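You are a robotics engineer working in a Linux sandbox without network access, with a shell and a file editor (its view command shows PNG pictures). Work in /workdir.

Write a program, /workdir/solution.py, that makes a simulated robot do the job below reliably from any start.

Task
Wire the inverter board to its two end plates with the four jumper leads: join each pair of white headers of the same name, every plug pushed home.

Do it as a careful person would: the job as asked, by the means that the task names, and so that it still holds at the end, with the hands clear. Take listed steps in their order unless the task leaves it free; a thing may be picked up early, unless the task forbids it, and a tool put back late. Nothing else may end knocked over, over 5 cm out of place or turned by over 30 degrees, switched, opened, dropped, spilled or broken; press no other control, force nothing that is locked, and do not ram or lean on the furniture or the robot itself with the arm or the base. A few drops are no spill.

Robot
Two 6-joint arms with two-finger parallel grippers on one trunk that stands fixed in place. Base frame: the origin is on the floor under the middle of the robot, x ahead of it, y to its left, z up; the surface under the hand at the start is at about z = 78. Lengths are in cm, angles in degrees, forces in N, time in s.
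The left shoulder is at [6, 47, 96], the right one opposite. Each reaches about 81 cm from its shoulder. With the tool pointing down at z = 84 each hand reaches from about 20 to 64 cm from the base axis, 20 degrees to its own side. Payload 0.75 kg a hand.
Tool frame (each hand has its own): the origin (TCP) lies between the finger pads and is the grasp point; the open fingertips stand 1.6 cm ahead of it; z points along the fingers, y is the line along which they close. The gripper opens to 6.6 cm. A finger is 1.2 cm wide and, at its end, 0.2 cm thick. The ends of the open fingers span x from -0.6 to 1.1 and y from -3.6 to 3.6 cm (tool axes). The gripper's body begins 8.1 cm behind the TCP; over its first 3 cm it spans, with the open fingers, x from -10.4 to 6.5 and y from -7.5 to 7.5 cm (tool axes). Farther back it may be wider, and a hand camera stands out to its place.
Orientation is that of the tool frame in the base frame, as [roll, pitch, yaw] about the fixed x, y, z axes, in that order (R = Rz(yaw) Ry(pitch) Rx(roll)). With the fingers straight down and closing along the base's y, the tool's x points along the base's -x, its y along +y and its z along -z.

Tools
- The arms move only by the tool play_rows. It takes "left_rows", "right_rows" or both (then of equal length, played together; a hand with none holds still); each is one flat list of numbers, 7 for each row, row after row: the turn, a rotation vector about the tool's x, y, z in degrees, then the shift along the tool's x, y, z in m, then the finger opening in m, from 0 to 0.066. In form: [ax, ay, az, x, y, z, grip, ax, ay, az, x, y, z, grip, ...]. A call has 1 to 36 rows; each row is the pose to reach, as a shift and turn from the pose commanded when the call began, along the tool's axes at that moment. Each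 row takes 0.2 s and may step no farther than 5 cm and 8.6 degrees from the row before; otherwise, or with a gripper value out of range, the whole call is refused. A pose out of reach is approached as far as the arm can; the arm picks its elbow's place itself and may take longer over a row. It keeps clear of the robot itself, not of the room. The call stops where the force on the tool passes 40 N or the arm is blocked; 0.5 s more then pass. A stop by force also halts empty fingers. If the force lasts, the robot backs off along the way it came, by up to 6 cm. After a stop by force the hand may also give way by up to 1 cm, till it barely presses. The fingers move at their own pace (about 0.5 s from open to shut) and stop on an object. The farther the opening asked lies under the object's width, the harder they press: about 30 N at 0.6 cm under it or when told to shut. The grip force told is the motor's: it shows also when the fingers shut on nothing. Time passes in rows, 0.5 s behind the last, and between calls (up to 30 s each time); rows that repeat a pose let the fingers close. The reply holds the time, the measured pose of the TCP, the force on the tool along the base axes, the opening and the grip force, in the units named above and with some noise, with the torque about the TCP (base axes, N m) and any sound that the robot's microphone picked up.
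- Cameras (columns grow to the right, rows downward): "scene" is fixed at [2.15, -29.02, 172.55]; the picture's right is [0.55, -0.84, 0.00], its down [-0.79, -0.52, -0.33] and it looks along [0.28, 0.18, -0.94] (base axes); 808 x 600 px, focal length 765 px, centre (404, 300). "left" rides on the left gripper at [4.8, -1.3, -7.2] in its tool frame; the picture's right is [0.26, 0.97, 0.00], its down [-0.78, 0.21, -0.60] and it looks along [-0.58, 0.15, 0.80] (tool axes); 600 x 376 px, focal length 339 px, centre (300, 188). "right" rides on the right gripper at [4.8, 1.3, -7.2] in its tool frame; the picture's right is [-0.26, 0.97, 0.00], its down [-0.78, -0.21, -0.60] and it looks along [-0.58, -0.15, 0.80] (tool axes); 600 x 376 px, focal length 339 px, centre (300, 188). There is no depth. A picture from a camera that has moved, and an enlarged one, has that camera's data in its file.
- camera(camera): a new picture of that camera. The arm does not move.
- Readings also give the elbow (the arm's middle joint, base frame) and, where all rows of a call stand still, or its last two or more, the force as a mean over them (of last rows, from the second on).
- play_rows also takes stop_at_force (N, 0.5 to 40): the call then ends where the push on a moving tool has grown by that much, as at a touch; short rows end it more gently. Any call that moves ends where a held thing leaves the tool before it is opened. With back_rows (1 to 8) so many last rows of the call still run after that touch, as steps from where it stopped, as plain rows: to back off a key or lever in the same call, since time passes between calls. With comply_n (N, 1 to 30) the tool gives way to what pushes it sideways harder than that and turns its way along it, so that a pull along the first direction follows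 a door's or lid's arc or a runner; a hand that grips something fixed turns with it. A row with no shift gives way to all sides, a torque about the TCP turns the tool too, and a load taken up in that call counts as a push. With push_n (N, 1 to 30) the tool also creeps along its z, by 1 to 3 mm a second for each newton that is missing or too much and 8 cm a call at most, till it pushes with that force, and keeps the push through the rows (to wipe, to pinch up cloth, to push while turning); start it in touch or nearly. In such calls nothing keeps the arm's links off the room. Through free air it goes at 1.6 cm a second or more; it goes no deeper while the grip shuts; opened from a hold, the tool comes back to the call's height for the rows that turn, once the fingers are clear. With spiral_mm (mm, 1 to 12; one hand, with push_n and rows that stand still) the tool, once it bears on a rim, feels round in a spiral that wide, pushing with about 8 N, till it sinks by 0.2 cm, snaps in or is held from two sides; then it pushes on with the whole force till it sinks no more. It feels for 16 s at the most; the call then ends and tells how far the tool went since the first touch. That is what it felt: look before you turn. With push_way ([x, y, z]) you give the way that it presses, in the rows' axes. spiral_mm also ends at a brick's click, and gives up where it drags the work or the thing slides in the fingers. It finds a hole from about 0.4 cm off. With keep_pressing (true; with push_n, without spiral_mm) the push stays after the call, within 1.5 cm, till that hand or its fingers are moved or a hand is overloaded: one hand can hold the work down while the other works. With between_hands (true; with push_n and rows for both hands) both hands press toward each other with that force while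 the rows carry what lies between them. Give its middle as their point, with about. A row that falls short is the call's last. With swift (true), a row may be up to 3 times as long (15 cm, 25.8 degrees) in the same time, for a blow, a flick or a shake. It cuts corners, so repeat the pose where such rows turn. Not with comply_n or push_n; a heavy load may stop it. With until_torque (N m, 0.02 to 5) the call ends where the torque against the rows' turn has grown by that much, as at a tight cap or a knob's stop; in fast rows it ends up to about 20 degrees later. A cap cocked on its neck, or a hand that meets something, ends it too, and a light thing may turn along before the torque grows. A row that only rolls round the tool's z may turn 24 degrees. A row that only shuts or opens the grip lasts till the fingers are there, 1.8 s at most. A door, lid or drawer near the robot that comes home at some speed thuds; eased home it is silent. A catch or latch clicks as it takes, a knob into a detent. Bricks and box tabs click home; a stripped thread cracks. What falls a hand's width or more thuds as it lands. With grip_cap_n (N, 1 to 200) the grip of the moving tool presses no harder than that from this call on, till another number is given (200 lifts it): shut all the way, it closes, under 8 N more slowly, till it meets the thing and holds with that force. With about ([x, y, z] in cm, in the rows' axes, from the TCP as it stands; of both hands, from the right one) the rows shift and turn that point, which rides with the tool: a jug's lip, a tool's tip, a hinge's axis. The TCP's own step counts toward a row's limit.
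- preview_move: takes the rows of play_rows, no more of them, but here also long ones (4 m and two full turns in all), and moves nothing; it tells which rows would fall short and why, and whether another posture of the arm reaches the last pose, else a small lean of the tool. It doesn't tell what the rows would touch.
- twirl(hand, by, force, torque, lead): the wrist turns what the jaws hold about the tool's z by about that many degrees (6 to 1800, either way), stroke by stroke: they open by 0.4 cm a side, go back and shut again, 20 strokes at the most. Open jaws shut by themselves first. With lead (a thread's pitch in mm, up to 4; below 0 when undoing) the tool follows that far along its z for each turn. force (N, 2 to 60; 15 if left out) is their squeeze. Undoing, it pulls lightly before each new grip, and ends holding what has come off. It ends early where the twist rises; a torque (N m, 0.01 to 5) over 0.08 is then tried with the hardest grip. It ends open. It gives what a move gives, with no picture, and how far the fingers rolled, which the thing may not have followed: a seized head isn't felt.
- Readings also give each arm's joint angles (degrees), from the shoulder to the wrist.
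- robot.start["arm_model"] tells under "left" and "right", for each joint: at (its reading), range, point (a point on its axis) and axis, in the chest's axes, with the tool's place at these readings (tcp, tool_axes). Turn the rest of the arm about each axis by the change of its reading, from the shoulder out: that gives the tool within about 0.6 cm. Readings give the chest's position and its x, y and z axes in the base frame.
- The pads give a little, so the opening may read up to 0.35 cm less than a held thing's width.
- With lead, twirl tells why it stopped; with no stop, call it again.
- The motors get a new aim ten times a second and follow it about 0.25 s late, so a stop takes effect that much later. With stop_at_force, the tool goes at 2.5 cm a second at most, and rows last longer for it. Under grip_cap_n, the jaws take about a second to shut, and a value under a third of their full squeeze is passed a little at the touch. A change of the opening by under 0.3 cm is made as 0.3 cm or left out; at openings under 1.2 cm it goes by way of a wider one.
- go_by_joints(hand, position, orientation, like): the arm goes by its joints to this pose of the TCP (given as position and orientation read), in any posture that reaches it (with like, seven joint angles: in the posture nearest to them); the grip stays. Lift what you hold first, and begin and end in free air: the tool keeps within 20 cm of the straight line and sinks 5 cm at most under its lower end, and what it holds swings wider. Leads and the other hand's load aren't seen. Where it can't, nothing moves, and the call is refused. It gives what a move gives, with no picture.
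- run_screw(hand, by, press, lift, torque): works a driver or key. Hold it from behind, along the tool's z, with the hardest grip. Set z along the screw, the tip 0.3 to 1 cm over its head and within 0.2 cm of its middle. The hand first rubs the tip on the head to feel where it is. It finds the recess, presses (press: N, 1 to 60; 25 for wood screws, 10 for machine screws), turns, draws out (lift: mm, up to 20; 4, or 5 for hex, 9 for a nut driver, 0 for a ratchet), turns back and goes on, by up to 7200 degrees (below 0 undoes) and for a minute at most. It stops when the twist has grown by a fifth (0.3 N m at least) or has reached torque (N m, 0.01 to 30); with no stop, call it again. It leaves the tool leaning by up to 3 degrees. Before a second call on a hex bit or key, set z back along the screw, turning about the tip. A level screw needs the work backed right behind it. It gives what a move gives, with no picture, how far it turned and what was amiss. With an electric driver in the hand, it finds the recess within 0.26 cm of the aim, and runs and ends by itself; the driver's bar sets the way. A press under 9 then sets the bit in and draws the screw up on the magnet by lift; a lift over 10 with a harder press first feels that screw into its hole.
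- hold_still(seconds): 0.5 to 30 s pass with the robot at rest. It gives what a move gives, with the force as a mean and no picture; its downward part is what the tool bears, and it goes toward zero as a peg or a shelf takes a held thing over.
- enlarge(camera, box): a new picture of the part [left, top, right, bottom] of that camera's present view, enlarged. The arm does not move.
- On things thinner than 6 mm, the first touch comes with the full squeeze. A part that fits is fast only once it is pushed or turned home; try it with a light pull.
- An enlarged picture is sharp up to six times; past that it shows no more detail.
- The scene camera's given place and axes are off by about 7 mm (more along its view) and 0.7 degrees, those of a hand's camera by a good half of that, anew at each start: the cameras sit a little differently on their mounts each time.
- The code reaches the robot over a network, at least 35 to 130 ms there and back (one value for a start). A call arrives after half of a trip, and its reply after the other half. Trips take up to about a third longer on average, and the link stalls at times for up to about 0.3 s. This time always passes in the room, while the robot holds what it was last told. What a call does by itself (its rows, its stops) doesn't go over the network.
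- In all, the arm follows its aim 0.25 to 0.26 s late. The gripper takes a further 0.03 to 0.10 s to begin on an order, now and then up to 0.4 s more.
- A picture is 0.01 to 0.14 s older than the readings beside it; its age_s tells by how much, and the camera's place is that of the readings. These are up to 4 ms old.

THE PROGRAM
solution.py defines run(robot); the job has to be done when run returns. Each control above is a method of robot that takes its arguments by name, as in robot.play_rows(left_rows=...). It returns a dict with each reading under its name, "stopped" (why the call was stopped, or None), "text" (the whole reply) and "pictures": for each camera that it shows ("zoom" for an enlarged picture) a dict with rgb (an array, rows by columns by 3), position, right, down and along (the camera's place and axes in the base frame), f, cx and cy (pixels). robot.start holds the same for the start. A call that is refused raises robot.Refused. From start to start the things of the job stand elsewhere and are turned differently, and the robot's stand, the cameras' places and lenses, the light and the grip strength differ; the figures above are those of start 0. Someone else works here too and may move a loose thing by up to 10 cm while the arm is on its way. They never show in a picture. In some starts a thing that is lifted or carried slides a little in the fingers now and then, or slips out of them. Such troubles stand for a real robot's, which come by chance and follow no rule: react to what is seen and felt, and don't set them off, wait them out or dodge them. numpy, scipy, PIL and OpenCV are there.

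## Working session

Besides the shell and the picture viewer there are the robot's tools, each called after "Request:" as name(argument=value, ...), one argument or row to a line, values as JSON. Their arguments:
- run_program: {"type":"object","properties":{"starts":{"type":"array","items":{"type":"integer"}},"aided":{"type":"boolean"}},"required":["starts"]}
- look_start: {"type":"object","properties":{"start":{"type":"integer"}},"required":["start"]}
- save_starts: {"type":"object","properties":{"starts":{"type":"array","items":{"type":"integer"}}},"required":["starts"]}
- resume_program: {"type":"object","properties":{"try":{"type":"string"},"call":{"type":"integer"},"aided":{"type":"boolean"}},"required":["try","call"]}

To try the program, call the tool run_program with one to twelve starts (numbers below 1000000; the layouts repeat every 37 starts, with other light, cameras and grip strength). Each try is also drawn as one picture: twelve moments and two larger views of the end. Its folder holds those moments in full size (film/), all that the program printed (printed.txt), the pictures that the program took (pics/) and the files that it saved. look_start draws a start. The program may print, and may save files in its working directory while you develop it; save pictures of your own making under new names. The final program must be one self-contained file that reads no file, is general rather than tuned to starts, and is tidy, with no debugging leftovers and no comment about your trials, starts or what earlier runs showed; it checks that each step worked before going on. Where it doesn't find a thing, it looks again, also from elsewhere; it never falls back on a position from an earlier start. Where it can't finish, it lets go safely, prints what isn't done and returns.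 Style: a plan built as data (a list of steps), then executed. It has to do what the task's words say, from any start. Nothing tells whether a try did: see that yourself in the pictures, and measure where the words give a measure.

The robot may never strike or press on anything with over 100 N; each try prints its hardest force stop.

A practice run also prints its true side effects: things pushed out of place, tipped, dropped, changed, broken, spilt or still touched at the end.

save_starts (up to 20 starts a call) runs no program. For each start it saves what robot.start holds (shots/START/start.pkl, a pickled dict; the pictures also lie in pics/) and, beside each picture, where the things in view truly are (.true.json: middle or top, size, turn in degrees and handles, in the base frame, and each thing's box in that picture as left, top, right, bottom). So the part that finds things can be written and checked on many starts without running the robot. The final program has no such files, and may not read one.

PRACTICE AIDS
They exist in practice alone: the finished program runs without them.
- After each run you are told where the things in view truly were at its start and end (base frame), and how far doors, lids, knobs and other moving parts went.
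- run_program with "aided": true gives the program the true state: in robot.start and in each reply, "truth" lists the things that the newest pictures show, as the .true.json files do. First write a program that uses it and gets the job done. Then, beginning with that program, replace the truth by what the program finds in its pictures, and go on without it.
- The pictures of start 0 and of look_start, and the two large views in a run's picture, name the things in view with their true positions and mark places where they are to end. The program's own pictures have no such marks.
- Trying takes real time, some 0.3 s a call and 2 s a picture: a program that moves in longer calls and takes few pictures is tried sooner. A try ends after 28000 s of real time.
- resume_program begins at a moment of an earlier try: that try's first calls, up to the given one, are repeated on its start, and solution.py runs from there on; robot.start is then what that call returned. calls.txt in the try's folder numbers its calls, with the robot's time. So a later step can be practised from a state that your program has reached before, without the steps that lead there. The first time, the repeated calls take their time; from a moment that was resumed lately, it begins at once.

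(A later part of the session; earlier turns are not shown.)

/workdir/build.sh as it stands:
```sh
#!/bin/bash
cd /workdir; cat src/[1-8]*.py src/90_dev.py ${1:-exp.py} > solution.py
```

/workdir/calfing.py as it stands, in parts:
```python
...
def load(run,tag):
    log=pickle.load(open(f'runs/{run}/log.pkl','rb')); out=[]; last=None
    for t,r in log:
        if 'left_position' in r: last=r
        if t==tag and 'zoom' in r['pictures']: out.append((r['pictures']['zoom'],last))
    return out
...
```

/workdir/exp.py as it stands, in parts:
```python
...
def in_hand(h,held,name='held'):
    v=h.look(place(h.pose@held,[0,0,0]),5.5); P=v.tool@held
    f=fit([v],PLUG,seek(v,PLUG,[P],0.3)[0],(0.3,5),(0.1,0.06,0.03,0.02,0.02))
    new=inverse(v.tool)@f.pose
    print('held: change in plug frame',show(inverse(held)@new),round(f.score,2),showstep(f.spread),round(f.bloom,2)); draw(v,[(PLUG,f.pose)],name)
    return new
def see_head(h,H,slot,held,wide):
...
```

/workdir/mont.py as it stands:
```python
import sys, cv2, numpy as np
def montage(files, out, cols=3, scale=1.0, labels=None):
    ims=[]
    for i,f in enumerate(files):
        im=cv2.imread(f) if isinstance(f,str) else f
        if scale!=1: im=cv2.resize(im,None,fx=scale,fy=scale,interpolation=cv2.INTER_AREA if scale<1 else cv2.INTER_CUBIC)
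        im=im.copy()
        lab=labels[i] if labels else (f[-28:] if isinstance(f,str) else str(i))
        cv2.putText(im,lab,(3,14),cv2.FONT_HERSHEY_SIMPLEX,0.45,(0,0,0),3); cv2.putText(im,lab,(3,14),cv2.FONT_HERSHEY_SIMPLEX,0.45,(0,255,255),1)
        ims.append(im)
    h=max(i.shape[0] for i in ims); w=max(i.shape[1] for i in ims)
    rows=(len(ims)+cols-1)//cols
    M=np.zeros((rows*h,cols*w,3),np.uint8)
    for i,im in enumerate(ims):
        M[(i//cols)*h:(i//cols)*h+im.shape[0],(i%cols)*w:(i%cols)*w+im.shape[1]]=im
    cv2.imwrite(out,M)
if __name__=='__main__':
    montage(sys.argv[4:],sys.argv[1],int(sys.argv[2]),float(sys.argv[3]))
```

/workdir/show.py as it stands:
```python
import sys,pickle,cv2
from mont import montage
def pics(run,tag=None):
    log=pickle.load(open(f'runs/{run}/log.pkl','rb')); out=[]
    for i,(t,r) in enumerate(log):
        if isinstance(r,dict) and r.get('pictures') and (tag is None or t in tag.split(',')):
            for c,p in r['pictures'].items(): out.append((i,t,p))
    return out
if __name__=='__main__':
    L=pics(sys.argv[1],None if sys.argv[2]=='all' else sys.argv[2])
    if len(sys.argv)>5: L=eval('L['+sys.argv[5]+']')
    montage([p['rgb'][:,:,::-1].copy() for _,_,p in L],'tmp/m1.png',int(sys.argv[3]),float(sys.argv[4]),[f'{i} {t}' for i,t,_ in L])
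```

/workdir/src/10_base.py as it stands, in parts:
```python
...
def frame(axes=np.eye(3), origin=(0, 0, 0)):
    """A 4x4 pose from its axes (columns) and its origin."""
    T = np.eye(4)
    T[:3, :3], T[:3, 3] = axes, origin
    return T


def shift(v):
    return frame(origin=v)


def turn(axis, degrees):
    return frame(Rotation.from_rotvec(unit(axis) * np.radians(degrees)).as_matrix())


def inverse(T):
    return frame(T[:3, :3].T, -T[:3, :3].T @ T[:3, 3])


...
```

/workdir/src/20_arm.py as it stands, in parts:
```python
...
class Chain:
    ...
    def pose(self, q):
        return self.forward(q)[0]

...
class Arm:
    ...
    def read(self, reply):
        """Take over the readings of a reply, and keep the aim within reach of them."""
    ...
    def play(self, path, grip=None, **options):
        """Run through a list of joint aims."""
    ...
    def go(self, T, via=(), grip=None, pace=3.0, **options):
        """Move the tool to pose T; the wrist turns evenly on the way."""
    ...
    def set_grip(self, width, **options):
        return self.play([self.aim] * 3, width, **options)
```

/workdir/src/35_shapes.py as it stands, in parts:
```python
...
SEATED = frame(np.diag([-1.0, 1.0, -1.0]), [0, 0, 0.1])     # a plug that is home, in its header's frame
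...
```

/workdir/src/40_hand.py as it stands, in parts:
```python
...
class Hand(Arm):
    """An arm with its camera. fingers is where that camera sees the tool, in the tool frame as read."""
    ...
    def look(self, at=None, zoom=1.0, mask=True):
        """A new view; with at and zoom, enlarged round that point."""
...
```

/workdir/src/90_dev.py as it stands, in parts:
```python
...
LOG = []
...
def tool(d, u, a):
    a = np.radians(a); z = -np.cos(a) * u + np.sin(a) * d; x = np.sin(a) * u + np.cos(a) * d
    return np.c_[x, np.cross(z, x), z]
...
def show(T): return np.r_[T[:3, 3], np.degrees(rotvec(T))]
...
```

Request:
resume_program(
  try="012_start0",
  call=44,
)

```text
start 0: the program ran to its end; ended at 44 s after 40 calls; force stops 0; side effects: jumper a is still touched; picture: runs/013_start0/film.png
truly, at the start (base frame, cm): jumper lead middle [28.3, 3.2, 78.2]; white jumper plug middle [27.5, 13.7, 78.4], turned -176.0 degrees; white jumper plug middle [29.1, -7.2, 78.4], turned 4.0 degrees; jumper lead middle [31.2, -34.7, 78.2]; white jumper plug middle [28.7, -24.5, 78.4], turned -167.0 degrees; white jumper plug middle [33.6, -44.9, 78.4], turned 13.0 degrees; jumper lead middle [30.4, -0.9, 78.2]; white jumper plug middle [29.8, 9.6, 78.4], turned -177.0 degrees; white jumper plug middle [31.0, -11.4, 78.4], turned 3.0 degrees; jumper lead middle [32.4, -29.9, 78.2]; white jumper plug middle [30.0, -19.7, 78.4], turned -167.0 degrees; white jumper plug middle [34.8, -40.1, 78.4], turned 13.0 degrees; wiring chart middle [53.1, -3.5, 84.2], turned -90.0 degrees; fan plate of the leaning inverter of the left stac middle [61.4, 1.1, 79.8], turned -90.0 degrees; ink pad middle [59.0, 13.8, 78.8], turned -90.0 degrees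; fan rotor of the leaning inverter of the left stac middle [62.7, 1.1, 80.4], turned to 0.0 degrees (shut 0.0, open 360.0)
truly, at the end (base frame, cm): jumper lead middle [28.3, 3.2, 78.2]; white jumper plug middle [29.1, -7.2, 78.4], turned 4.0 degrees; jumper lead middle [31.2, -34.7, 78.2]; white jumper plug middle [28.7, -24.5, 78.4], turned -167.0 degrees; white jumper plug middle [33.6, -44.9, 78.4], turned 13.0 degrees; jumper lead middle [37.4, -1.3, 84.6]; white jumper plug middle [38.9, 4.4, 81.6], turned -90.0 degrees; white jumper plug middle [34.2, -7.6, 79.0], turned -120.0 degrees; jumper lead middle [32.4, -29.9, 78.2]; white jumper plug middle [30.0, -19.7, 78.4], turned -167.0 degrees; white jumper plug middle [34.8, -40.1, 78.4], turned 13.0 degrees; wiring chart middle [53.1, -3.5, 84.2], turned -90.0 degrees; ink pad middle [59.0, 13.8, 78.8], turned -90.0 degrees; fan plate of the leaning inverter of the left stac middle [61.4, 1.1, 79.8], turned -90.0 degrees; fan rotor of the leaning inverter of the left stac middle [62.7, 1.1, 80.4], turned to 0.0 degrees (shut 0.0, open 360.0); black battery cable middle [64.8, 3.7, 81.1]
truly, parts that move: fan rotor of the leaning inverter of the left stac turns from 0 (shut) to 360 (open) degrees: 0 at the start, 0 to 0 on the way, 0 at the end
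e in plug frame [ 0.01  0.   -0.   -0.02  0.28 -0.04] 0.88 [0.01 0.   0.   0.13 0.21 0.24] -0.09
>> down 1.5 plug vs seat [ 0.13 -0.3   0.82 -0.68 -1.07 -0.24] aim-pose [-0.17  0.15 -1.04  0.63  0.67  0.09] F [-3.9  9.9  8.5] None []
head [ 0.03 -0.01  0.   -0.02 -0.17 -0.11] abs [39.51  5.51 80.6  -1.84  1.46  2.17] 0.97 [0.01 0.   0.01 0.1  0.22 0.14] 0.26
held: change in plug frame [ 0.02  0.   -0.01 -0.22  0.98 -0.22] 0.89 [0.01 0.   0.   0.12 0.21 0.24] -0.09
>> down 1.8 plug vs seat [ 0.14 -0.31  0.82 -0.36 -0.23  0.06] aim-pose [-0.23  0.17 -1.32  0.54  0.96  0.12] F [-5.2  8.  11.4] None []
head [-0.03 -0.01 -0.02  0.14 -0.17  0.1 ] abs [39.48  5.5  80.58 -1.7   1.29  2.27] 0.97 [0.01 0.   0.01 0.09 0.21 0.13] 0.18
held: change in plug frame [ 0.03  0.01 -0.05 -0.87  1.15 -0.58] 0.88 [0.01 0.   0.   0.12 0.22 0.24] -0.07
>> down 2.2 plug vs seat [ 0.25 -0.45  0.85  0.34  0.69  0.45] aim-pose [-0.34  0.3  -1.67  0.56  1.37  0.19] F [-6.3 10.8 14.8] None []
head [ 0.    0.    0.01 -0.11  0.25  0.  ] abs [39.48  5.5  80.59 -1.8   1.54  2.28] 0.97 [0.01 0.   0.01 0.08 0.19 0.13] 0.19
held: change in plug frame [ 0.04  0.   -0.07 -0.33  1.44 -0.1 ] 0.9 [0.01 0.   0.   0.12 0.23 0.25] -0.08
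>> down 2.6 plug vs seat [ 0.28 -0.51  0.84  0.52  1.57  0.52] aim-pose [-0.41  0.36 -1.99  0.78  1.69  0.2 ] F [-5.7  9.6 17.2] None []
head [-0.    0.    0.01  0.05 -0.16 -0.04] abs [39.48  5.5  80.6  -1.76  1.39  2.24] 0.98 [0.01 0.   0.01 0.08 0.18 0.12] 0.2
held: change in plug frame [ 0.03  0.   -0.06 -0.08  0.58 -0.04] 0.89 [0.01 0.   0.   0.12 0.23 0.25] -0.1
>> down 3.0 plug vs seat [ 0.33 -0.54  0.82  0.45  2.1   0.53] aim-pose [-0.5   0.36 -2.32  0.89  1.9   0.26] F [-7.5 12.5 21. ] None []
clock: 43.9
left_position: [38.14, 4.97, 83.02]
left_orientation: [-175.1, 50.9, -174.0]
left_contact_force: [-7.5, 12.5, 21.0]
left_ft_torque: [0.11, 0.09, 0.0]
left_grip_width: 0.95
left_grasp_force: 30.5
left_joint angles: [68.4, 38.0, 0.0, 94.9, -69.9, 50.2, 121.6]
left_elbow: [14.51, 25.49, 115.99]
right_position: [27.74, -38.06, 105.95]
right_orientation: [179.9, 0.4, -180.0]
right_contact_force: [0.9, 0.7, -0.6]
right_ft_torque: [-0.01, 0.05, -0.05]
right_grip_width: 6.6
right_grasp_force: 0.1
right_joint angles: [22.4, -23.7, 0.0, 113.6, 0.0, 89.8, 22.3]
right_elbow: [-0.11, -49.5, 125.9]
left joints allow a turn about the tool's z of: [290.0, -50.0]
chest position: [-0.03, 0.01, 96.0]
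chest axes: [[1.0, 0.0, 0.0004], [0.0, 1.0, -0.0001], [-0.0004, 0.0001, 1.0]]
```

```bash
cd /workdir; grep -E ">>|held" runs/013_start0/printed.txt; ls runs/013_start0 | head -40; python3 mont.py tmp/m1.png 4 0.66 $(ls runs/013_start0/dbg_*.png | awk 'NR%3==2')
```

```text
held: change in plug frame [ 0.   -0.   -0.    0.03  0.07 -0.02] 0.92 [0.01 0.   0.   0.12 0.21 0.24] -0.09
>> begin plug vs seat [-0.01 -0.04  1.15 -0.12 -0.46 -0.06] aim-pose [ 0.03 -0.02  0.1   0.05 -0.09 -0.17] F [ 1.5 -3.3 -1.1] None []
held: change in plug frame [ 0.01 -0.   -0.    0.04  0.05 -0.09] 0.93 [0.01 0.   0.   0.12 0.21 0.24] -0.08
>> down 0.3 plug vs seat [ 0.03 -0.08  1.22 -0.35 -0.59  0.01] aim-pose [-0.    0.01 -0.24  0.22  0.13 -0.14] F [-1.5  0.9  1.1] None []
held: change in plug frame [ 0.03 -0.   -0.    0.19  0.28 -0.41] 0.93 [0.01 0.   0.   0.12 0.21 0.24] 0.04
>> down 0.6 plug vs seat [ 0.04 -0.16  1.11 -0.88 -0.41  0.51] aim-pose [-0.06  0.08 -0.43  0.54  0.26 -0.26] F [-2.9  3.2  3.3] None []
held: change in plug frame [-0.04  0.    0.   -0.18 -0.35  0.5 ] 0.87 [0.01 0.   0.   0.13 0.21 0.25] -0.1
>> down 0.9 plug vs seat [ 0.08 -0.19  0.83 -0.67 -0.69 -0.07] aim-pose [-0.08  0.06 -0.48  0.55  0.16 -0.16] F [-2.9  4.4  4.8] None []
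held: change in plug frame [ 0.    0.   -0.    0.03  0.09 -0.06] 0.85 [0.01 0.   0.   0.13 0.22 0.24] -0.08
>> down 1.2 plug vs seat [ 0.11 -0.2   0.83 -0.64 -1.03 -0.07] aim-pose [-0.12  0.07 -0.75  0.59  0.37 -0.09] F [-2.7  6.2  6.3] None []
held: change in plug frame [ 0.01  0.   -0.   -0.02  0.28 -0.04] 0.88 [0.01 0.   0.   0.13 0.21 0.24] -0.09
>> down 1.5 plug vs seat [ 0.13 -0.3   0.82 -0.68 -1.07 -0.24] aim-pose [-0.17  0.15 -1.04  0.63  0.67  0.09] F [-3.9  9.9  8.5] None []
held: change in plug frame [ 0.02  0.   -0.01 -0.22  0.98 -0.22] 0.89 [0.01 0.   0.   0.12 0.21 0.24] -0.09
>> down 1.8 plug vs seat [ 0.14 -0.31  0.82 -0.36 -0.23  0.06] aim-pose [-0.23  0.17 -1.32  0.54  0.96  0.12] F [-5.2  8.  11.4] None []
held: change in plug frame [ 0.03  0.01 -0.05 -0.87  1.15 -0.58] 0.88 [0.01 0.   0.   0.12 0.22 0.24] -0.07
>> down 2.2 plug vs seat [ 0.25 -0.45  0.85  0.34  0.69  0.45] aim-pose [-0.34  0.3  -1.67  0.56  1.37  0.19] F [-6.3 10.8 14.8] None []
held: change in plug frame [ 0.04  0.   -0.07 -0.33  1.44 -0.1 ] 0.9 [0.01 0.   0.   0.12 0.23 0.25] -0.08
>> down 2.6 plug vs seat [ 0.28 -0.51  0.84  0.52  1.57  0.52] aim-pose [-0.41  0.36 -1.99  0.78  1.69  0.2 ] F [-5.7  9.6 17.2] None []
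held: change in plug frame [ 0.03  0.   -0.06 -0.08  0.58 -0.04] 0.89 [0.01 0.   0.   0.12 0.23 0.25] -0.1
>> down 3.0 plug vs seat [ 0.33 -0.54  0.82  0.45  2.1   0.53] aim-pose [-0.5   0.36 -2.32  0.89  1.9   0.26] F [-7.5 12.5 21. ] None []
calls.txt
dbg_001_head.png
dbg_002_head.png
dbg_003_held.png
dbg_004_head.png
dbg_005_head.png
dbg_006_held.png
dbg_007_head.png
dbg_008_head.png
dbg_009_held.png
dbg_010_head.png
dbg_011_head.png
dbg_012_held.png
dbg_013_head.png
dbg_014_head.png
dbg_015_held.png
dbg_016_head.png
dbg_017_head.png
dbg_018_held.png
dbg_019_head.png
dbg_020_head.png
dbg_021_held.png
dbg_022_head.png
dbg_023_head.png
dbg_024_held.png
dbg_025_head.png
dbg_026_head.png
dbg_027_held.png
dbg_028_head.png
dbg_029_head.png
dbg_030_held.png
film
film.png
log.pkl
pics
printed.txt
solution.py
```

View /workdir/tmp/m1.png

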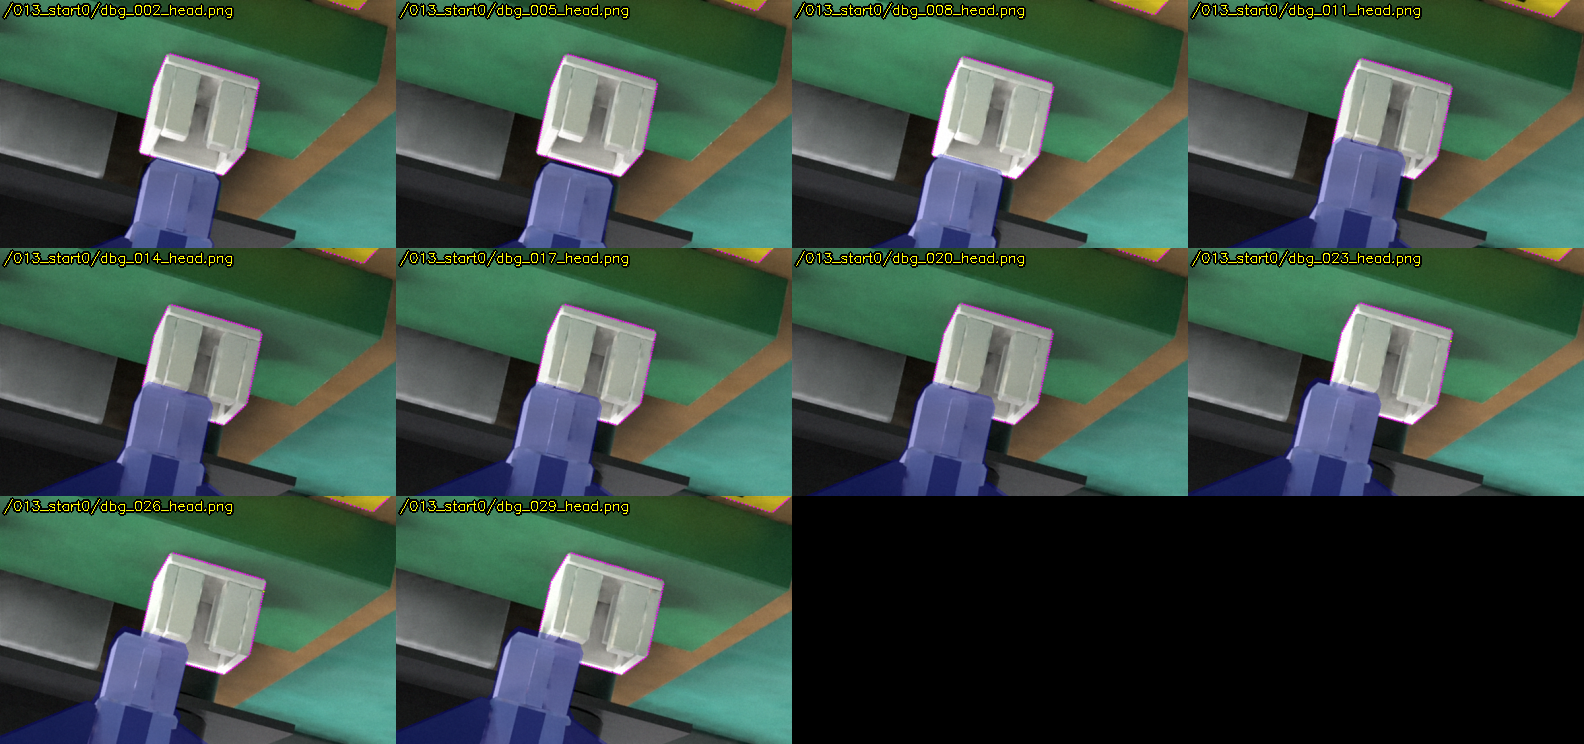

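```bash
cd /workdir; cat > res.py <<'E'
def resume(robot, run, side='left'):
    H,held,fingers,aim=pickle.load(open('/workdir/tmp/state.pkl','rb'))
    log=pickle.load(open(f'/workdir/runs/{run}/log.pkl','rb'))
    robot.start=log[0][1]
    h=Hand(robot,side); h.read(robot.hold_still(seconds=0.5)); h.aim=aim; h.fingers=fingers; h.grip=0.0
    return h,H,held
def extra(r): return [l for l in r['text'].split('\n') if not l.startswith(('left','right','chest','clock'))]
E
cat > e1.py <<'E'
@dev
def run(robot):
    h,H,held=resume(robot,'012_start0')
    def state(tag):
        nonlocal H,held
        H=see_head(h,H,0,held,False); held=in_hand(h,held)
        print('>>',tag,'t',h.reply['clock'],'plug vs seat',show(inverse(H)@h.pose@held@inverse(SEATED)),'F',h.force, h.reply['stopped'], extra(h.reply))
    state('begin')
    h.go(shift([0,0,0.8])@H@SEATED@inverse(held),pace=0.3); state('touch')
    way=[float(v) for v in h.chain.pose(h.aim)[:3,:3].T@-H[:3,2]]
    h.play([h.aim]*3,push_n=15,spiral_mm=4,push_way=way); state('spiral')
    way=[float(v) for v in h.chain.pose(h.aim)[:3,:3].T@-H[:3,2]]
    h.play([h.aim]*10,push_n=25,push_way=way); state('push')
E
cat proto.py res.py e1.py > exp.py; ./build.sh
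```

```text
(no output)
```

Request:
resume_program(
  try="012_start0",
  call=44,
)

```text
start 0: the program ran to its end; ended at 46 s after 16 calls; force stops 1, the hardest at 40 N; side effects: jumper a is still touched; picture: runs/014_start0/film.png
truly, at the start (base frame, cm): jumper lead middle [28.3, 3.2, 78.2]; white jumper plug middle [27.5, 13.7, 78.4], turned -176.0 degrees; white jumper plug middle [29.1, -7.2, 78.4], turned 4.0 degrees; jumper lead middle [31.2, -34.7, 78.2]; white jumper plug middle [28.7, -24.5, 78.4], turned -167.0 degrees; white jumper plug middle [33.6, -44.9, 78.4], turned 13.0 degrees; jumper lead middle [30.4, -0.9, 78.2]; white jumper plug middle [29.8, 9.6, 78.4], turned -177.0 degrees; white jumper plug middle [31.0, -11.4, 78.4], turned 3.0 degrees; jumper lead middle [32.4, -29.9, 78.2]; white jumper plug middle [30.0, -19.7, 78.4], turned -167.0 degrees; white jumper plug middle [34.8, -40.1, 78.4], turned 13.0 degrees; wiring chart middle [53.1, -3.5, 84.2], turned -90.0 degrees; fan plate of the leaning inverter of the left stac middle [61.4, 1.1, 79.8], turned -90.0 degrees; ink pad middle [59.0, 13.8, 78.8], turned -90.0 degrees; fan rotor of the leaning inverter of the left stac middle [62.7, 1.1, 80.4], turned to 0.0 degrees (shut 0.0, open 360.0)
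truly, at the end (base frame, cm): jumper lead middle [28.3, 3.2, 78.2]; white jumper plug middle [29.1, -7.2, 78.4], turned 4.0 degrees; jumper lead middle [31.2, -34.7, 78.2]; white jumper plug middle [28.7, -24.5, 78.4], turned -167.0 degrees; white jumper plug middle [33.6, -44.9, 78.4], turned 13.0 degrees; jumper lead middle [37.5, -0.8, 84.0]; white jumper plug middle [38.8, 5.0, 80.7], turned -90.0 degrees; white jumper plug middle [34.2, -7.7, 79.0], turned -119.0 degrees; jumper lead middle [32.4, -29.9, 78.2]; white jumper plug middle [30.0, -19.7, 78.4], turned -167.0 degrees; white jumper plug middle [34.8, -40.1, 78.4], turned 13.0 degrees; wiring chart middle [53.1, -3.5, 84.2], turned -90.0 degrees; ink pad middle [59.0, 13.8, 78.8], turned -90.0 degrees; fan plate of the leaning inverter of the left stac middle [61.4, 1.1, 79.8], turned -90.0 degrees; fan rotor of the leaning inverter of the left stac middle [62.7, 1.1, 80.4], turned to 0.0 degrees (shut 0.0, open 360.0); black battery cable middle [64.8, 3.7, 81.1]
truly, parts that move: fan rotor of the leaning inverter of the left stac turns from 0 (shut) to 360 (open) degrees: 0 at the start, 0 to 0 on the way, 0 at the end
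head [-0.   -0.01 -0.01  0.03 -0.02 -0.03] abs [39.45  5.51 80.59 -1.71  1.39  2.28] 0.98 [0.01 0.   0.01 0.11 0.28 0.16] 0.23
held: change in plug frame [ 0.   -0.   -0.    0.02  0.07 -0.02] 0.92 [0.01 0.   0.   0.12 0.21 0.24] -0.1
>> begin t 29.8 plug vs seat [-0.01 -0.05  1.19 -0.11 -0.47 -0.05] F [ 0.7 -3.1 -1.3] None []
head [-0.   -0.   -0.01  0.01 -0.04  0.06] abs [39.44  5.51 80.58 -1.7   1.35  2.34] 0.97 [0.01 0.   0.01 0.11 0.25 0.12] 0.21
held: change in plug frame [-0.    0.    0.    0.03  0.07 -0.04] 0.87 [0.01 0.   0.   0.13 0.22 0.25] -0.12
>> touch t 31.6 plug vs seat [-0.11 -0.03  0.86 -0.1   0.15 -0.08] F [-2.9  3.2  4.7] None []
head [ 0.06  0.05  0.06 -0.02 -0.18 -0.01] abs [39.5   5.56 80.64 -1.73  1.17  2.33] 0.96 [0.01 0.   0.01 0.1  0.17 0.17] 0.16
held: change in plug frame [ 0.15  0.05 -0.21 -1.39  4.42 -5.42] 0.63 [0.04 0.   0.01 0.2  0.77 0.39] 0.21
>> spiral t 43.5 plug vs seat [ 0.21  0.04 -0.03  0.45  3.65  5.02] F [-1.5  1.6 -0.4] stopped in row 3 (left hand): it sank and bears again, or is held from two sides; the commanded pose is now the measured one ['the left tool went since the first touch: [0.43, 0.11, -1.02]', 'heard: snap', 'stopped in row 3 (left hand): it sank and bears again, or is held from two sides; the commanded pose is now the measured one']
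head [-0.02  0.   -0.01  0.02 -0.11  0.01] abs [39.49  5.56 80.63 -1.72  1.07  2.34] 0.95 [0.01 0.   0.01 0.09 0.16 0.18] 0.18
held: change in plug frame [ 0.08  0.03 -0.   -0.14  1.31 -3.34] 0.65 [0.03 0.01 0.   0.12 0.27 1.4 ] 0.45
>> push t 45.5 plug vs seat [ 0.15  0.08 -0.01  1.19  3.65  8.34] F [-1.2  1.3  1.1] stopped in row 6 (left hand): the force on the tool passed its limit at 40 N (the readings are from after the stop); the commanded pose is now the measured one ['stops so far: 1, the hardest at 40 N', 'stopped in row 6 (left hand): the force on the tool passed its limit at 40 N (the readings are from after the stop); the commanded pose is now the measured one']
```

```bash
cd /workdir; python3 mont.py tmp/m1.png 3 0.8 $(ls runs/014_start0/dbg_*.png | tail -9); python3 - <<'E'
import json,glob,pickle
import os
print(os.listdir('runs/014_start0'), os.listdir('runs/014_start0/film'))
E
```

```text
['dbg_002_head.png', 'film', 'calls.txt', 'solution.py', 'dbg_011_head.png', 'dbg_012_held.png', 'dbg_007_head.png', 'dbg_009_held.png', 'dbg_004_head.png', 'dbg_001_head.png', 'dbg_008_head.png', 'printed.txt', 'dbg_005_head.png', 'dbg_003_held.png', 'pics', 'log.pkl', 'dbg_010_head.png', 'film.png', 'dbg_006_held.png'] ['11_46s.png', '04_43s.png', '10_46s.png', '09_46s.png', '07_43s.png', '08_43s.png', '01_29s.png', '00_29s.png', '06_43s.png', '03_43s.png', '02_29s.png', '05_43s.png']
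```

View /workdir/tmp/m1.png

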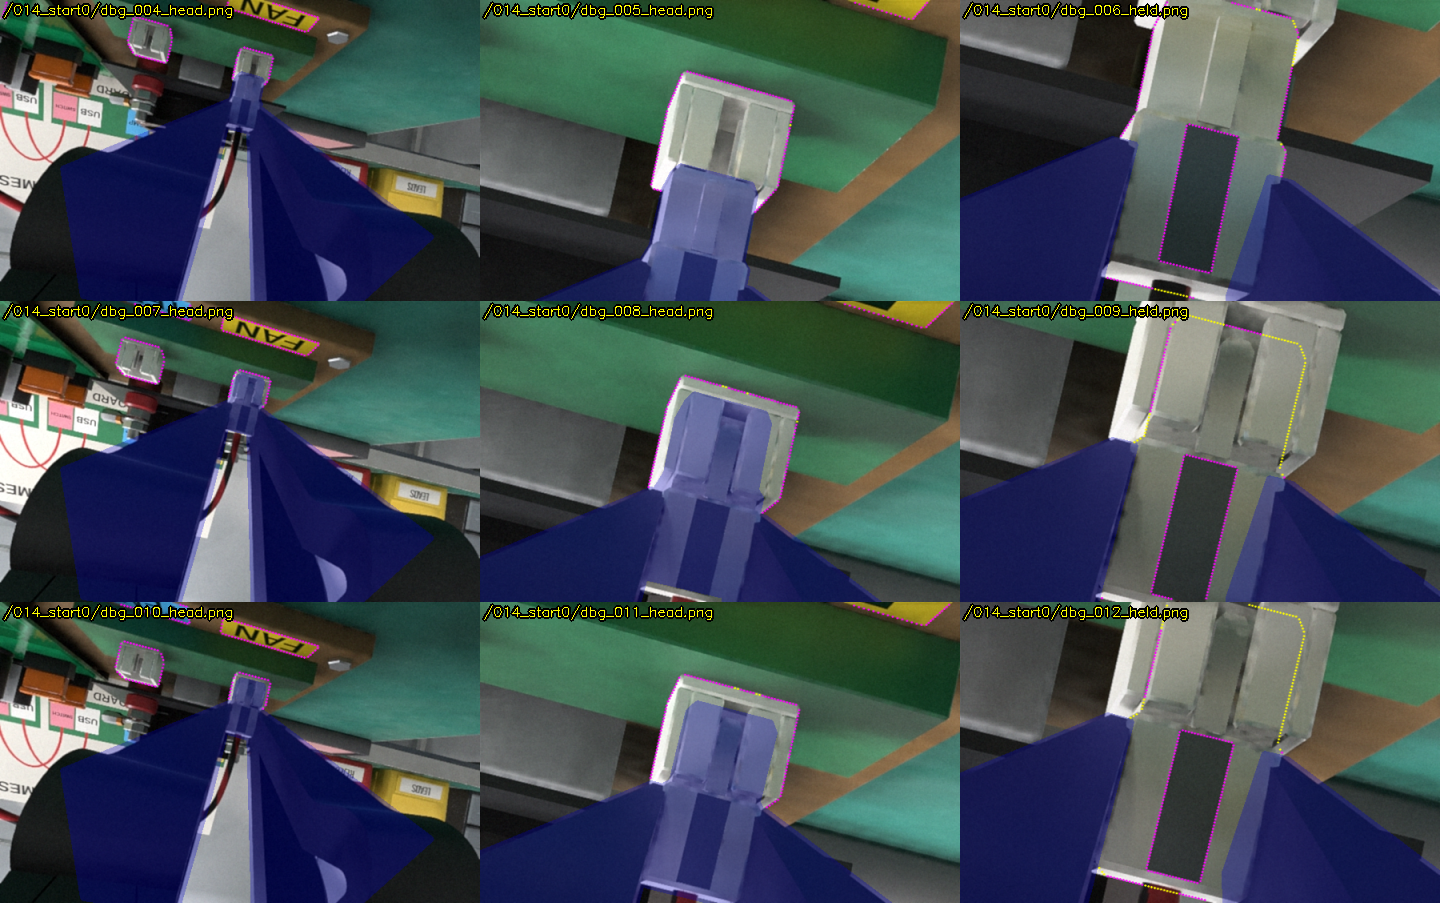

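```bash
cd /workdir; tail -18 runs/014_start0/calls.txt; cat > e1.py <<'E'
@dev
def run(robot):
    h,H,held=resume(robot,'012_start0'); h.aim=h.q.copy()
    h.set_grip(2.0); print(h.width, extra(h.reply))
    robot.tag='rel'; h.look(H[:3,3],3.5); robot.tag=''
    h.go(h.pose@shift([0,0,-3]),pace=1)
    robot.tag='rel'; h.look(H[:3,3],3.5);h.look(); robot.tag=''
    h.go(shift([-3,0,8])@h.pose,grip=6.6)
    robot.tag='v'; h.look(); robot.tag=''
    for T in (frame(tool(X,Z,0)@turn(Z,0)[:3,:3],[0,0,0]),):
        pass
    h.go(frame(tool(-X,Z,0),[36,0,97])); robot.tag='v'; h.look(); h.look([34.5,-7,79],4); robot.tag=''
    h.go(frame(tool(-X,Z,-50),[35,-3,90])); robot.tag='v'; h.look(); h.look([34.5,-7,79],4); robot.tag=''
    print([t for t in LOG[-1][1].get('truth',[])])
    robot.tag='v'; robot.enlarge(camera='scene',box=[280,190,440,310]); robot.tag=''
E
cat proto.py res.py e1.py > exp.py; ./build.sh
```

```text
43 28.5 s enlarge
44 28.7 s enlarge
45 29.8 s hold_still
46 29.9 s camera
47 30.0 s enlarge
48 30.1 s enlarge
49 31.6 s play_rows
50 31.6 s camera
51 31.7 s enlarge
52 31.9 s enlarge
53 43.5 s play_rows
54 43.5 s camera
55 43.6 s enlarge
56 43.8 s enlarge
57 45.5 s play_rows
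58 45.5 s camera
59 45.6 s enlarge
60 45.8 s enlarge
```

Request:
resume_program(
  try="014_start0",
  call=56,
  aided=true,
)

```text
start 0: the program ran to its end; ended at 56 s after 15 calls; force stops 0; side effects: none; picture: runs/015_start0/film.png
truly, at the start (base frame, cm): jumper lead middle [28.3, 3.2, 78.2]; white jumper plug middle [27.5, 13.7, 78.4], turned -176.0 degrees; white jumper plug middle [29.1, -7.2, 78.4], turned 4.0 degrees; jumper lead middle [31.2, -34.7, 78.2]; white jumper plug middle [28.7, -24.5, 78.4], turned -167.0 degrees; white jumper plug middle [33.6, -44.9, 78.4], turned 13.0 degrees; jumper lead middle [30.4, -0.9, 78.2]; white jumper plug middle [29.8, 9.6, 78.4], turned -177.0 degrees; white jumper plug middle [31.0, -11.4, 78.4], turned 3.0 degrees; jumper lead middle [32.4, -29.9, 78.2]; white jumper plug middle [30.0, -19.7, 78.4], turned -167.0 degrees; white jumper plug middle [34.8, -40.1, 78.4], turned 13.0 degrees; wiring chart middle [53.1, -3.5, 84.2], turned -90.0 degrees; fan plate of the leaning inverter of the left stac middle [61.4, 1.1, 79.8], turned -90.0 degrees; ink pad middle [59.0, 13.8, 78.8], turned -90.0 degrees; fan rotor of the leaning inverter of the left stac middle [62.7, 1.1, 80.4], turned to 0.0 degrees (shut 0.0, open 360.0)
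truly, at the end (base frame, cm): jumper lead middle [28.3, 3.2, 78.2]; white jumper plug middle [27.5, 13.7, 78.4], turned -176.0 degrees; white jumper plug middle [29.1, -7.2, 78.4], turned 4.0 degrees; jumper lead middle [31.2, -34.7, 78.2]; white jumper plug middle [28.7, -24.5, 78.4], turned -167.0 degrees; white jumper plug middle [33.6, -44.9, 78.4], turned 13.0 degrees; jumper lead middle [37.6, -0.7, 84.1]; white jumper plug middle [38.8, 5.0, 80.8], turned -90.0 degrees; white jumper plug middle [34.3, -7.4, 79.0], turned -117.0 degrees; jumper lead middle [32.4, -29.9, 78.2]; white jumper plug middle [30.0, -19.7, 78.4], turned -167.0 degrees; white jumper plug middle [34.8, -40.1, 78.4], turned 13.0 degrees; wiring chart middle [53.1, -3.5, 84.2], turned -90.0 degrees; terminal knob middle [58.5, -12.6, 79.1], turned -90.0 degrees; fan plate of the leaning inverter of the left stac middle [61.4, 1.1, 79.8], turned -90.0 degrees; route card middle [53.8, -23.0, 78.1], turned -87.0 degrees
truly, parts that move: fan rotor of the leaning inverter of the left stac turns from 0 (shut) to 360 (open) degrees: 0 at the start, 0 to 0 on the way, 0 at the end
2.04 []
[{'name': 'jumper lead', 'centre': [28.3, 3.2, 78.2], 'corners': [[29.0, -6.2, 78.4], [27.6, 12.7, 78.4], [27.6, 12.7, 78.4], [29.0, -6.2, 78.4]], 'top_z': 78.5}, {'name': 'white jumper plug', 'centre': [29.1, -7.2, 78.4], 'size': [1.1, 0.9, 2.0], 'yaw': 4.0, 'tilt': 90, 'foot_top_z': [78.0, 78.9]}, {'name': 'jumper lead', 'centre': [31.2, -34.7, 78.2], 'corners': [[33.4, -44.0, 78.4], [29.0, -25.5, 78.4], [29.0, -25.5, 78.4], [33.4, -44.0, 78.4]], 'top_z': 78.5}, {'name': 'white jumper plug', 'centre': [28.7, -24.5, 78.4], 'size': [1.1, 0.9, 2.0], 'yaw': -167.0, 'tilt': 90, 'foot_top_z': [78.0, 78.9]},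 {'name': 'white jumper plug', 'centre': [33.6, -44.9, 78.4], 'size': [1.1, 0.9, 2.0], 'yaw': 13.0, 'tilt': 90, 'foot_top_z': [78.0, 78.9]}, {'name': 'jumper lead', 'centre': [37.6, -0.7, 84.1], 'corners': [[39.2, 4.8, 84.5], [38.9, 5.0, 81.8], [34.6, -7.0, 79.8], [34.6, -7.0, 79.8]], 'top_z': 86.5}, {'name': 'white jumper plug', 'centre': [38.8, 5.0, 80.8], 'size': [1.1, 0.9, 2.0], 'yaw': -90.0, 'tilt': 4, 'foot_top_z': [79.8, 81.8]}, {'name': 'white jumper plug', 'centre': [34.3, -7.4, 79.0], 'size': [1.1, 0.9, 2.0], 'yaw': -117.0, 'tilt': 36, 'foot_top_z': [77.9, 80.2]}, {'name': 'jumper lead', 'centre': [32.4, -29.9, 78.2], 'corners': [[34.6, -39.2, 78.4], [30.3, -20.7, 78.4], [30.3, -20.7, 78.4], [34.6, -39.2, 78.4]], 'top_z': 78.5}, {'name': 'white jumper plug', 'centre': [30.0, -19.7, 78.4], 'size': [1.1, 0.9, 2.0], 'yaw': -167.0, 'tilt': 90, 'foot_top_z': [78.0, 78.9]}, {'name': 'white jumper plug', 'centre': [34.8, -40.1, 78.4], 'size': [1.1, 0.9, 2.0], 'yaw': 13.0, 'tilt': 90, 'foot_top_z': [78.0, 78.9]}]
```

```bash
cd /workdir; python3 show.py 015_start0 rel,v 3 0.8
```

```text
(no output)
```

View /workdir/tmp/m1.png

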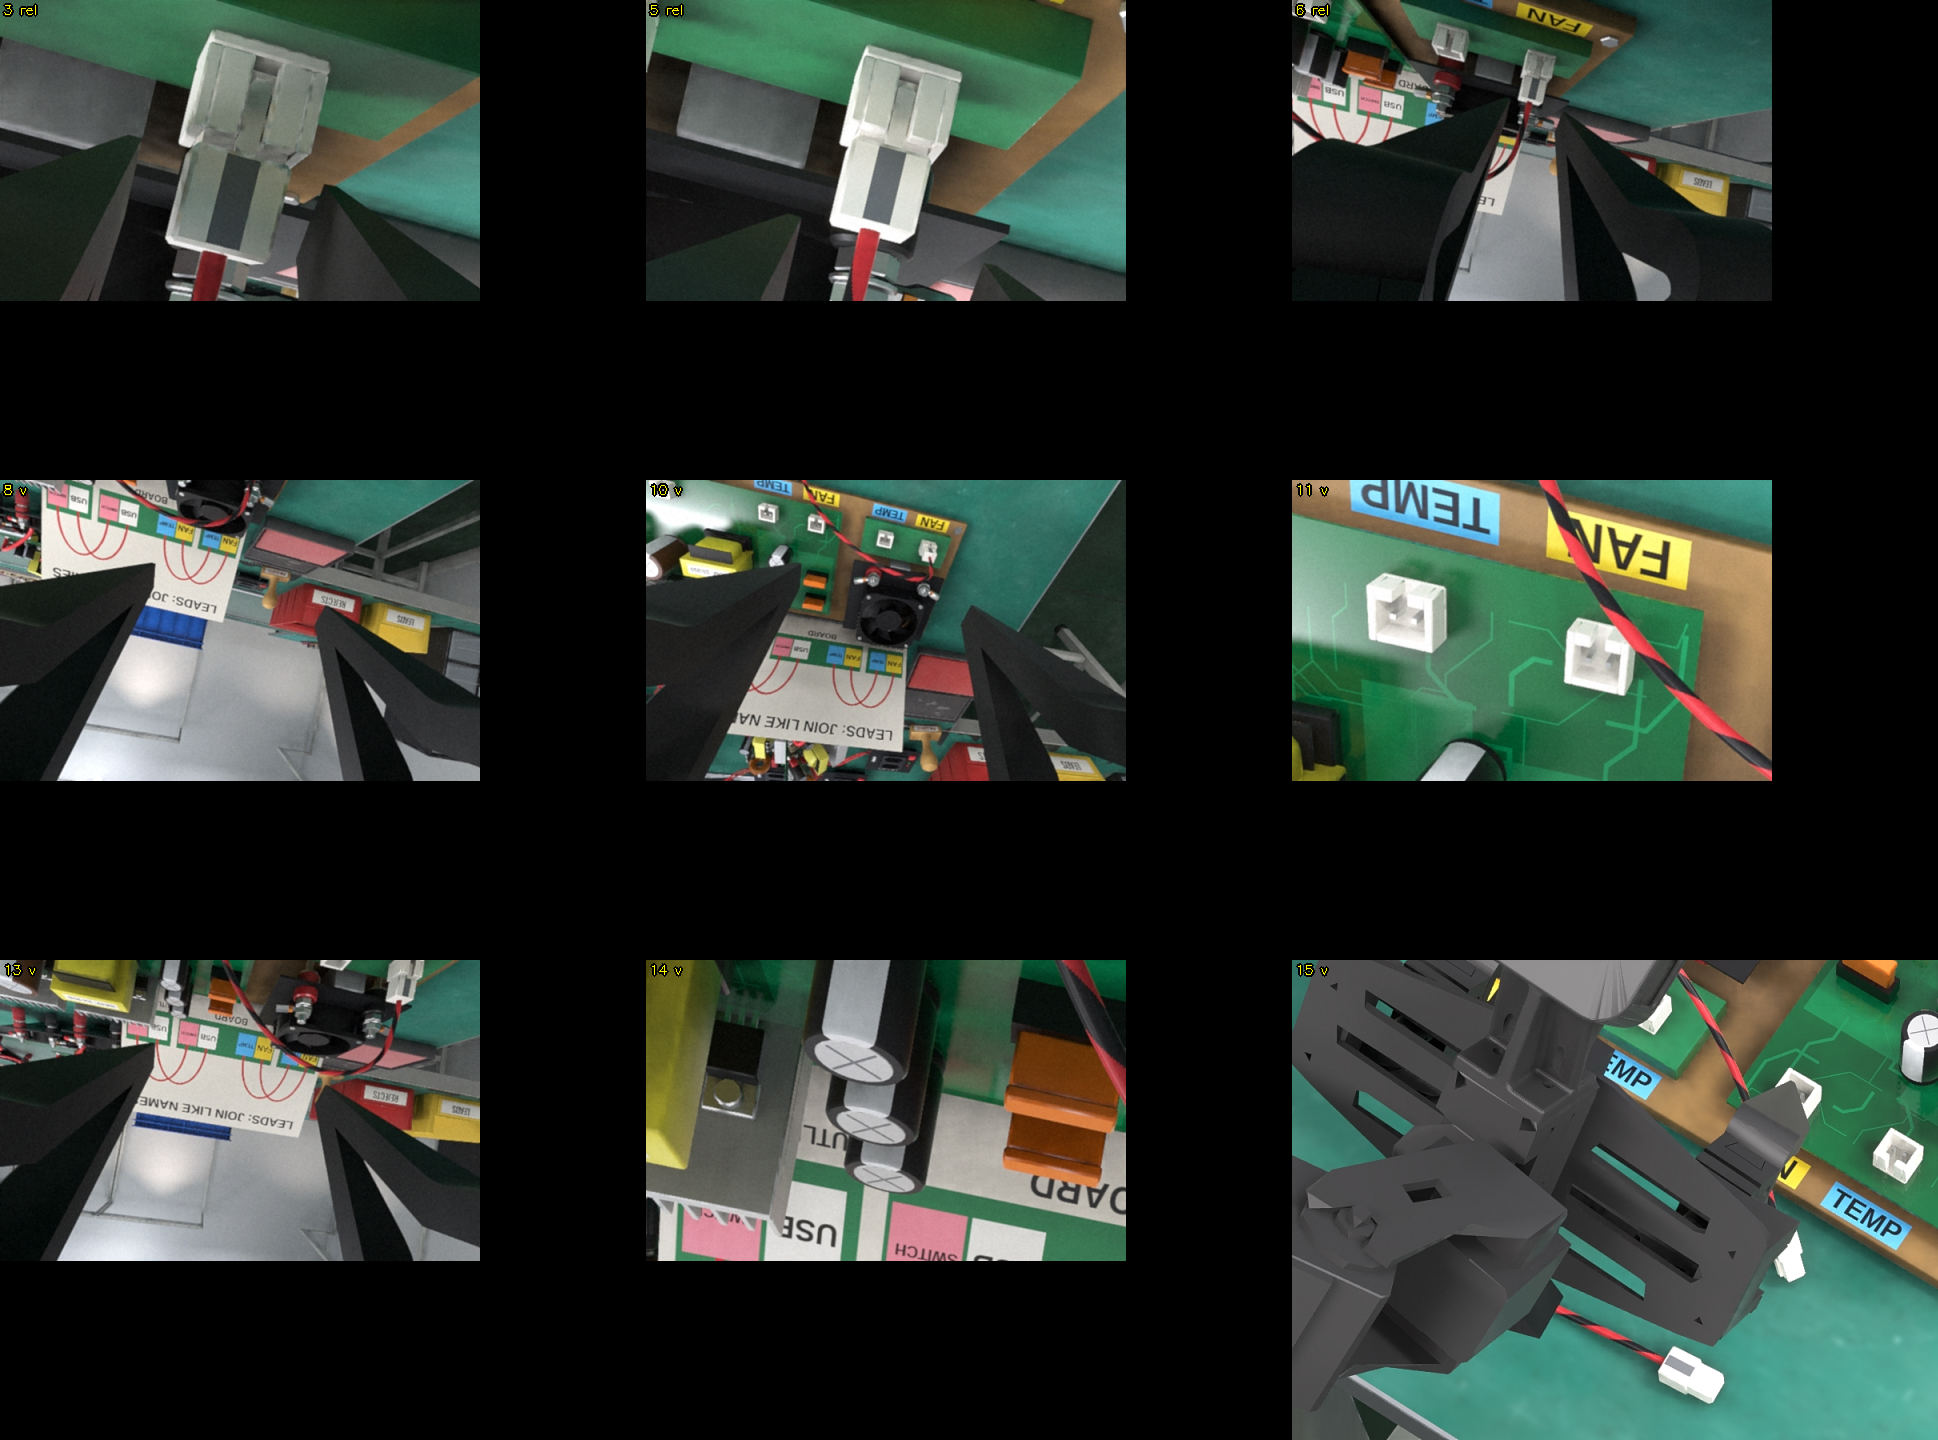

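```bash
cd /workdir; head -24 runs/012_start0/calls.txt | tr '\n' ';'; cat > e1.py <<'E'
@dev
def run(robot):
    h,H,held=resume(robot,'012_start0'); h.aim=h.q.copy()
    known=[[27.5,13.7],[29.1,-7.2],[28.7,-24.5],[33.6,-44.9],[30,-19.7],[34.8,-40.1]]
    def rep(tag):
        robot.tag='v'; r=robot.enlarge(camera='scene',box=[200,90,500,320]); robot.tag=''
        print(tag,[(t['centre'],t['yaw'],t['tilt']) for t in r['truth'] if 'plug' in t['name'] and min(np.linalg.norm(np.array(t['centre'][:2])-k) for k in known)>0.3],[t['top_z'] for t in r['truth'] if t['name']=='jumper lead' and t['top_z']>79])
    rep('begin')
    h.go(shift([0,-4,12])@h.pose); rep('up')
    def at(dx,dy,dz,lean): return shift([dx,dy,dz])@H@turn(X,lean)@SEATED@inverse(held)
    h.go(at(-5,0,15,25)); rep('hang')
    robot.hold_still(seconds=1); rep('hang')
    h.go(at(-5,0,15,10)); rep('hang10')
    for dz in (11,9,7,5):
        h.go(at(-5,0,dz,10),pace=1); rep(f'down {dz}')
    h.go(at(-2,0,4,0),pace=1); rep('near')
    h.go(at(0,0,1.5,0),pace=1); rep('hover')
    robot.hold_still(seconds=10); rep('later')
E
cat proto.py res.py e1.py > exp.py; ./build.sh
```

```text
1 1.2 s play_rows;2 4.9 s play_rows;3 5.0 s enlarge;4 5.1 s enlarge;5 6.2 s play_rows;6 6.3 s enlarge;7 7.3 s play_rows;8 7.4 s enlarge;9 8.2 s play_rows;10 9.0 s play_rows;11 9.8 s play_rows;12 10.6 s play_rows;13 10.6 s enlarge;14 12.1 s play_rows;15 12.1 s enlarge;16 13.2 s play_rows;17 13.2 s enlarge;18 13.3 s enlarge;19 18.6 s play_rows;20 18.6 s enlarge;21 18.7 s enlarge;22 18.8 s camera;23 18.9 s enlarge;24 20.0 s play_rows;
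```

Request:
resume_program(
  try="012_start0",
  call=18,
  aided=true,
)

```text
start 0: the program ran to its end; ended at 15 s after 2 calls; force stops 0; side effects: jumper a is still touched; picture: runs/016_start0/film.png
truly, at the start (base frame, cm): jumper lead middle [28.3, 3.2, 78.2]; white jumper plug middle [27.5, 13.7, 78.4], turned -176.0 degrees; white jumper plug middle [29.1, -7.2, 78.4], turned 4.0 degrees; jumper lead middle [31.2, -34.7, 78.2]; white jumper plug middle [28.7, -24.5, 78.4], turned -167.0 degrees; white jumper plug middle [33.6, -44.9, 78.4], turned 13.0 degrees; jumper lead middle [30.4, -0.9, 78.2]; white jumper plug middle [29.8, 9.6, 78.4], turned -177.0 degrees; white jumper plug middle [31.0, -11.4, 78.4], turned 3.0 degrees; jumper lead middle [32.4, -29.9, 78.2]; white jumper plug middle [30.0, -19.7, 78.4], turned -167.0 degrees; white jumper plug middle [34.8, -40.1, 78.4], turned 13.0 degrees; wiring chart middle [53.1, -3.5, 84.2], turned -90.0 degrees; fan plate of the leaning inverter of the left stac middle [61.4, 1.1, 79.8], turned -90.0 degrees; ink pad middle [59.0, 13.8, 78.8], turned -90.0 degrees; fan rotor of the leaning inverter of the left stac middle [62.7, 1.1, 80.4], turned to 0.0 degrees (shut 0.0, open 360.0)
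truly, at the end (base frame, cm): jumper lead middle [28.3, 3.2, 78.2]; white jumper plug middle [27.5, 13.7, 78.4], turned -176.0 degrees; white jumper plug middle [29.1, -7.2, 78.4], turned 4.0 degrees; jumper lead middle [31.2, -34.7, 78.2]; white jumper plug middle [28.7, -24.5, 78.4], turned -167.0 degrees; white jumper plug middle [33.6, -44.9, 78.4], turned 13.0 degrees; jumper lead middle [30.4, -0.5, 80.3]; white jumper plug middle [29.9, 9.8, 82.1], turned -177.0 degrees; white jumper plug middle [30.9, -10.8, 78.5], turned 3.0 degrees; jumper lead middle [32.4, -29.9, 78.2]; white jumper plug middle [30.0, -19.7, 78.4], turned -167.0 degrees; white jumper plug middle [34.8, -40.1, 78.4], turned 13.0 degrees; wiring chart middle [53.1, -3.5, 84.2], turned -90.0 degrees; ink pad middle [59.0, 13.8, 78.8], turned -90.0 degrees; fan plate of the leaning inverter of the left stac middle [61.4, 1.1, 79.8], turned -90.0 degrees; fan rotor of the leaning inverter of the left stac middle [62.7, 1.1, 80.4], turned to 0.0 degrees (shut 0.0, open 360.0)
truly, parts that move: fan rotor of the leaning inverter of the left stac turns from 0 (shut) to 360 (open) degrees: 0 at the start, 0 to 0 on the way, 0 at the end
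begin [([29.9, 9.8, 82.1], -177.0, 91), ([30.9, -10.8, 78.5], 3.0, 81)] [82.1]
Traceback (most recent call last):
  File "solution.py", line 560, in run
    body(spy)
    ~~~~^^^^^
  File "solution.py", line 629, in run
    h.go(shift([0,-4,12])@h.pose); rep('up')
    ~~~~^^^^^^^^^^^^^^^^^^^^^^^^^
  File "solution.py", line 225, in go
    raise Trouble(f'the {self.side} hand cannot reach {np.round(T[:3, 3], 1)}')
<run_path>.Trouble: the left hand cannot reach [29.9  4.1 95. ]
```

```bash
cd /workdir; python3 show.py 016_start0 v 4 0.5
```

```text
(no output)
```

View /workdir/tmp/m1.png

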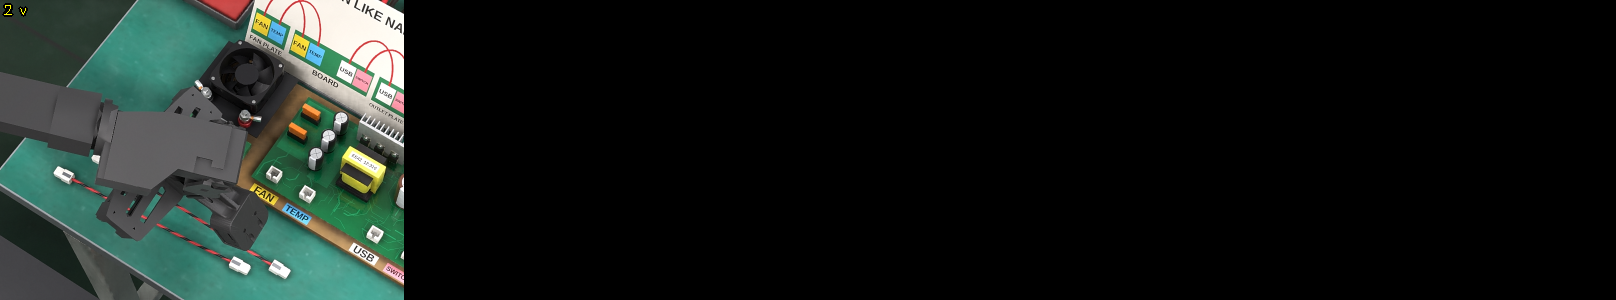

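```bash
cd /workdir; sed -i "s/    h.go(shift(\[0,-4,12\])@h.pose); rep('up')/    print(np.degrees(h.q),np.degrees(h.chain.limits.T))/; s/h.go(at(-5,0,15,25)); rep('hang')/h.go(at(-5,0,15,25),via=[[30,6,93]]); rep('hang')/" e1.py; cat proto.py res.py e1.py > exp.py; ./build.sh
```

```text
(no output)
```

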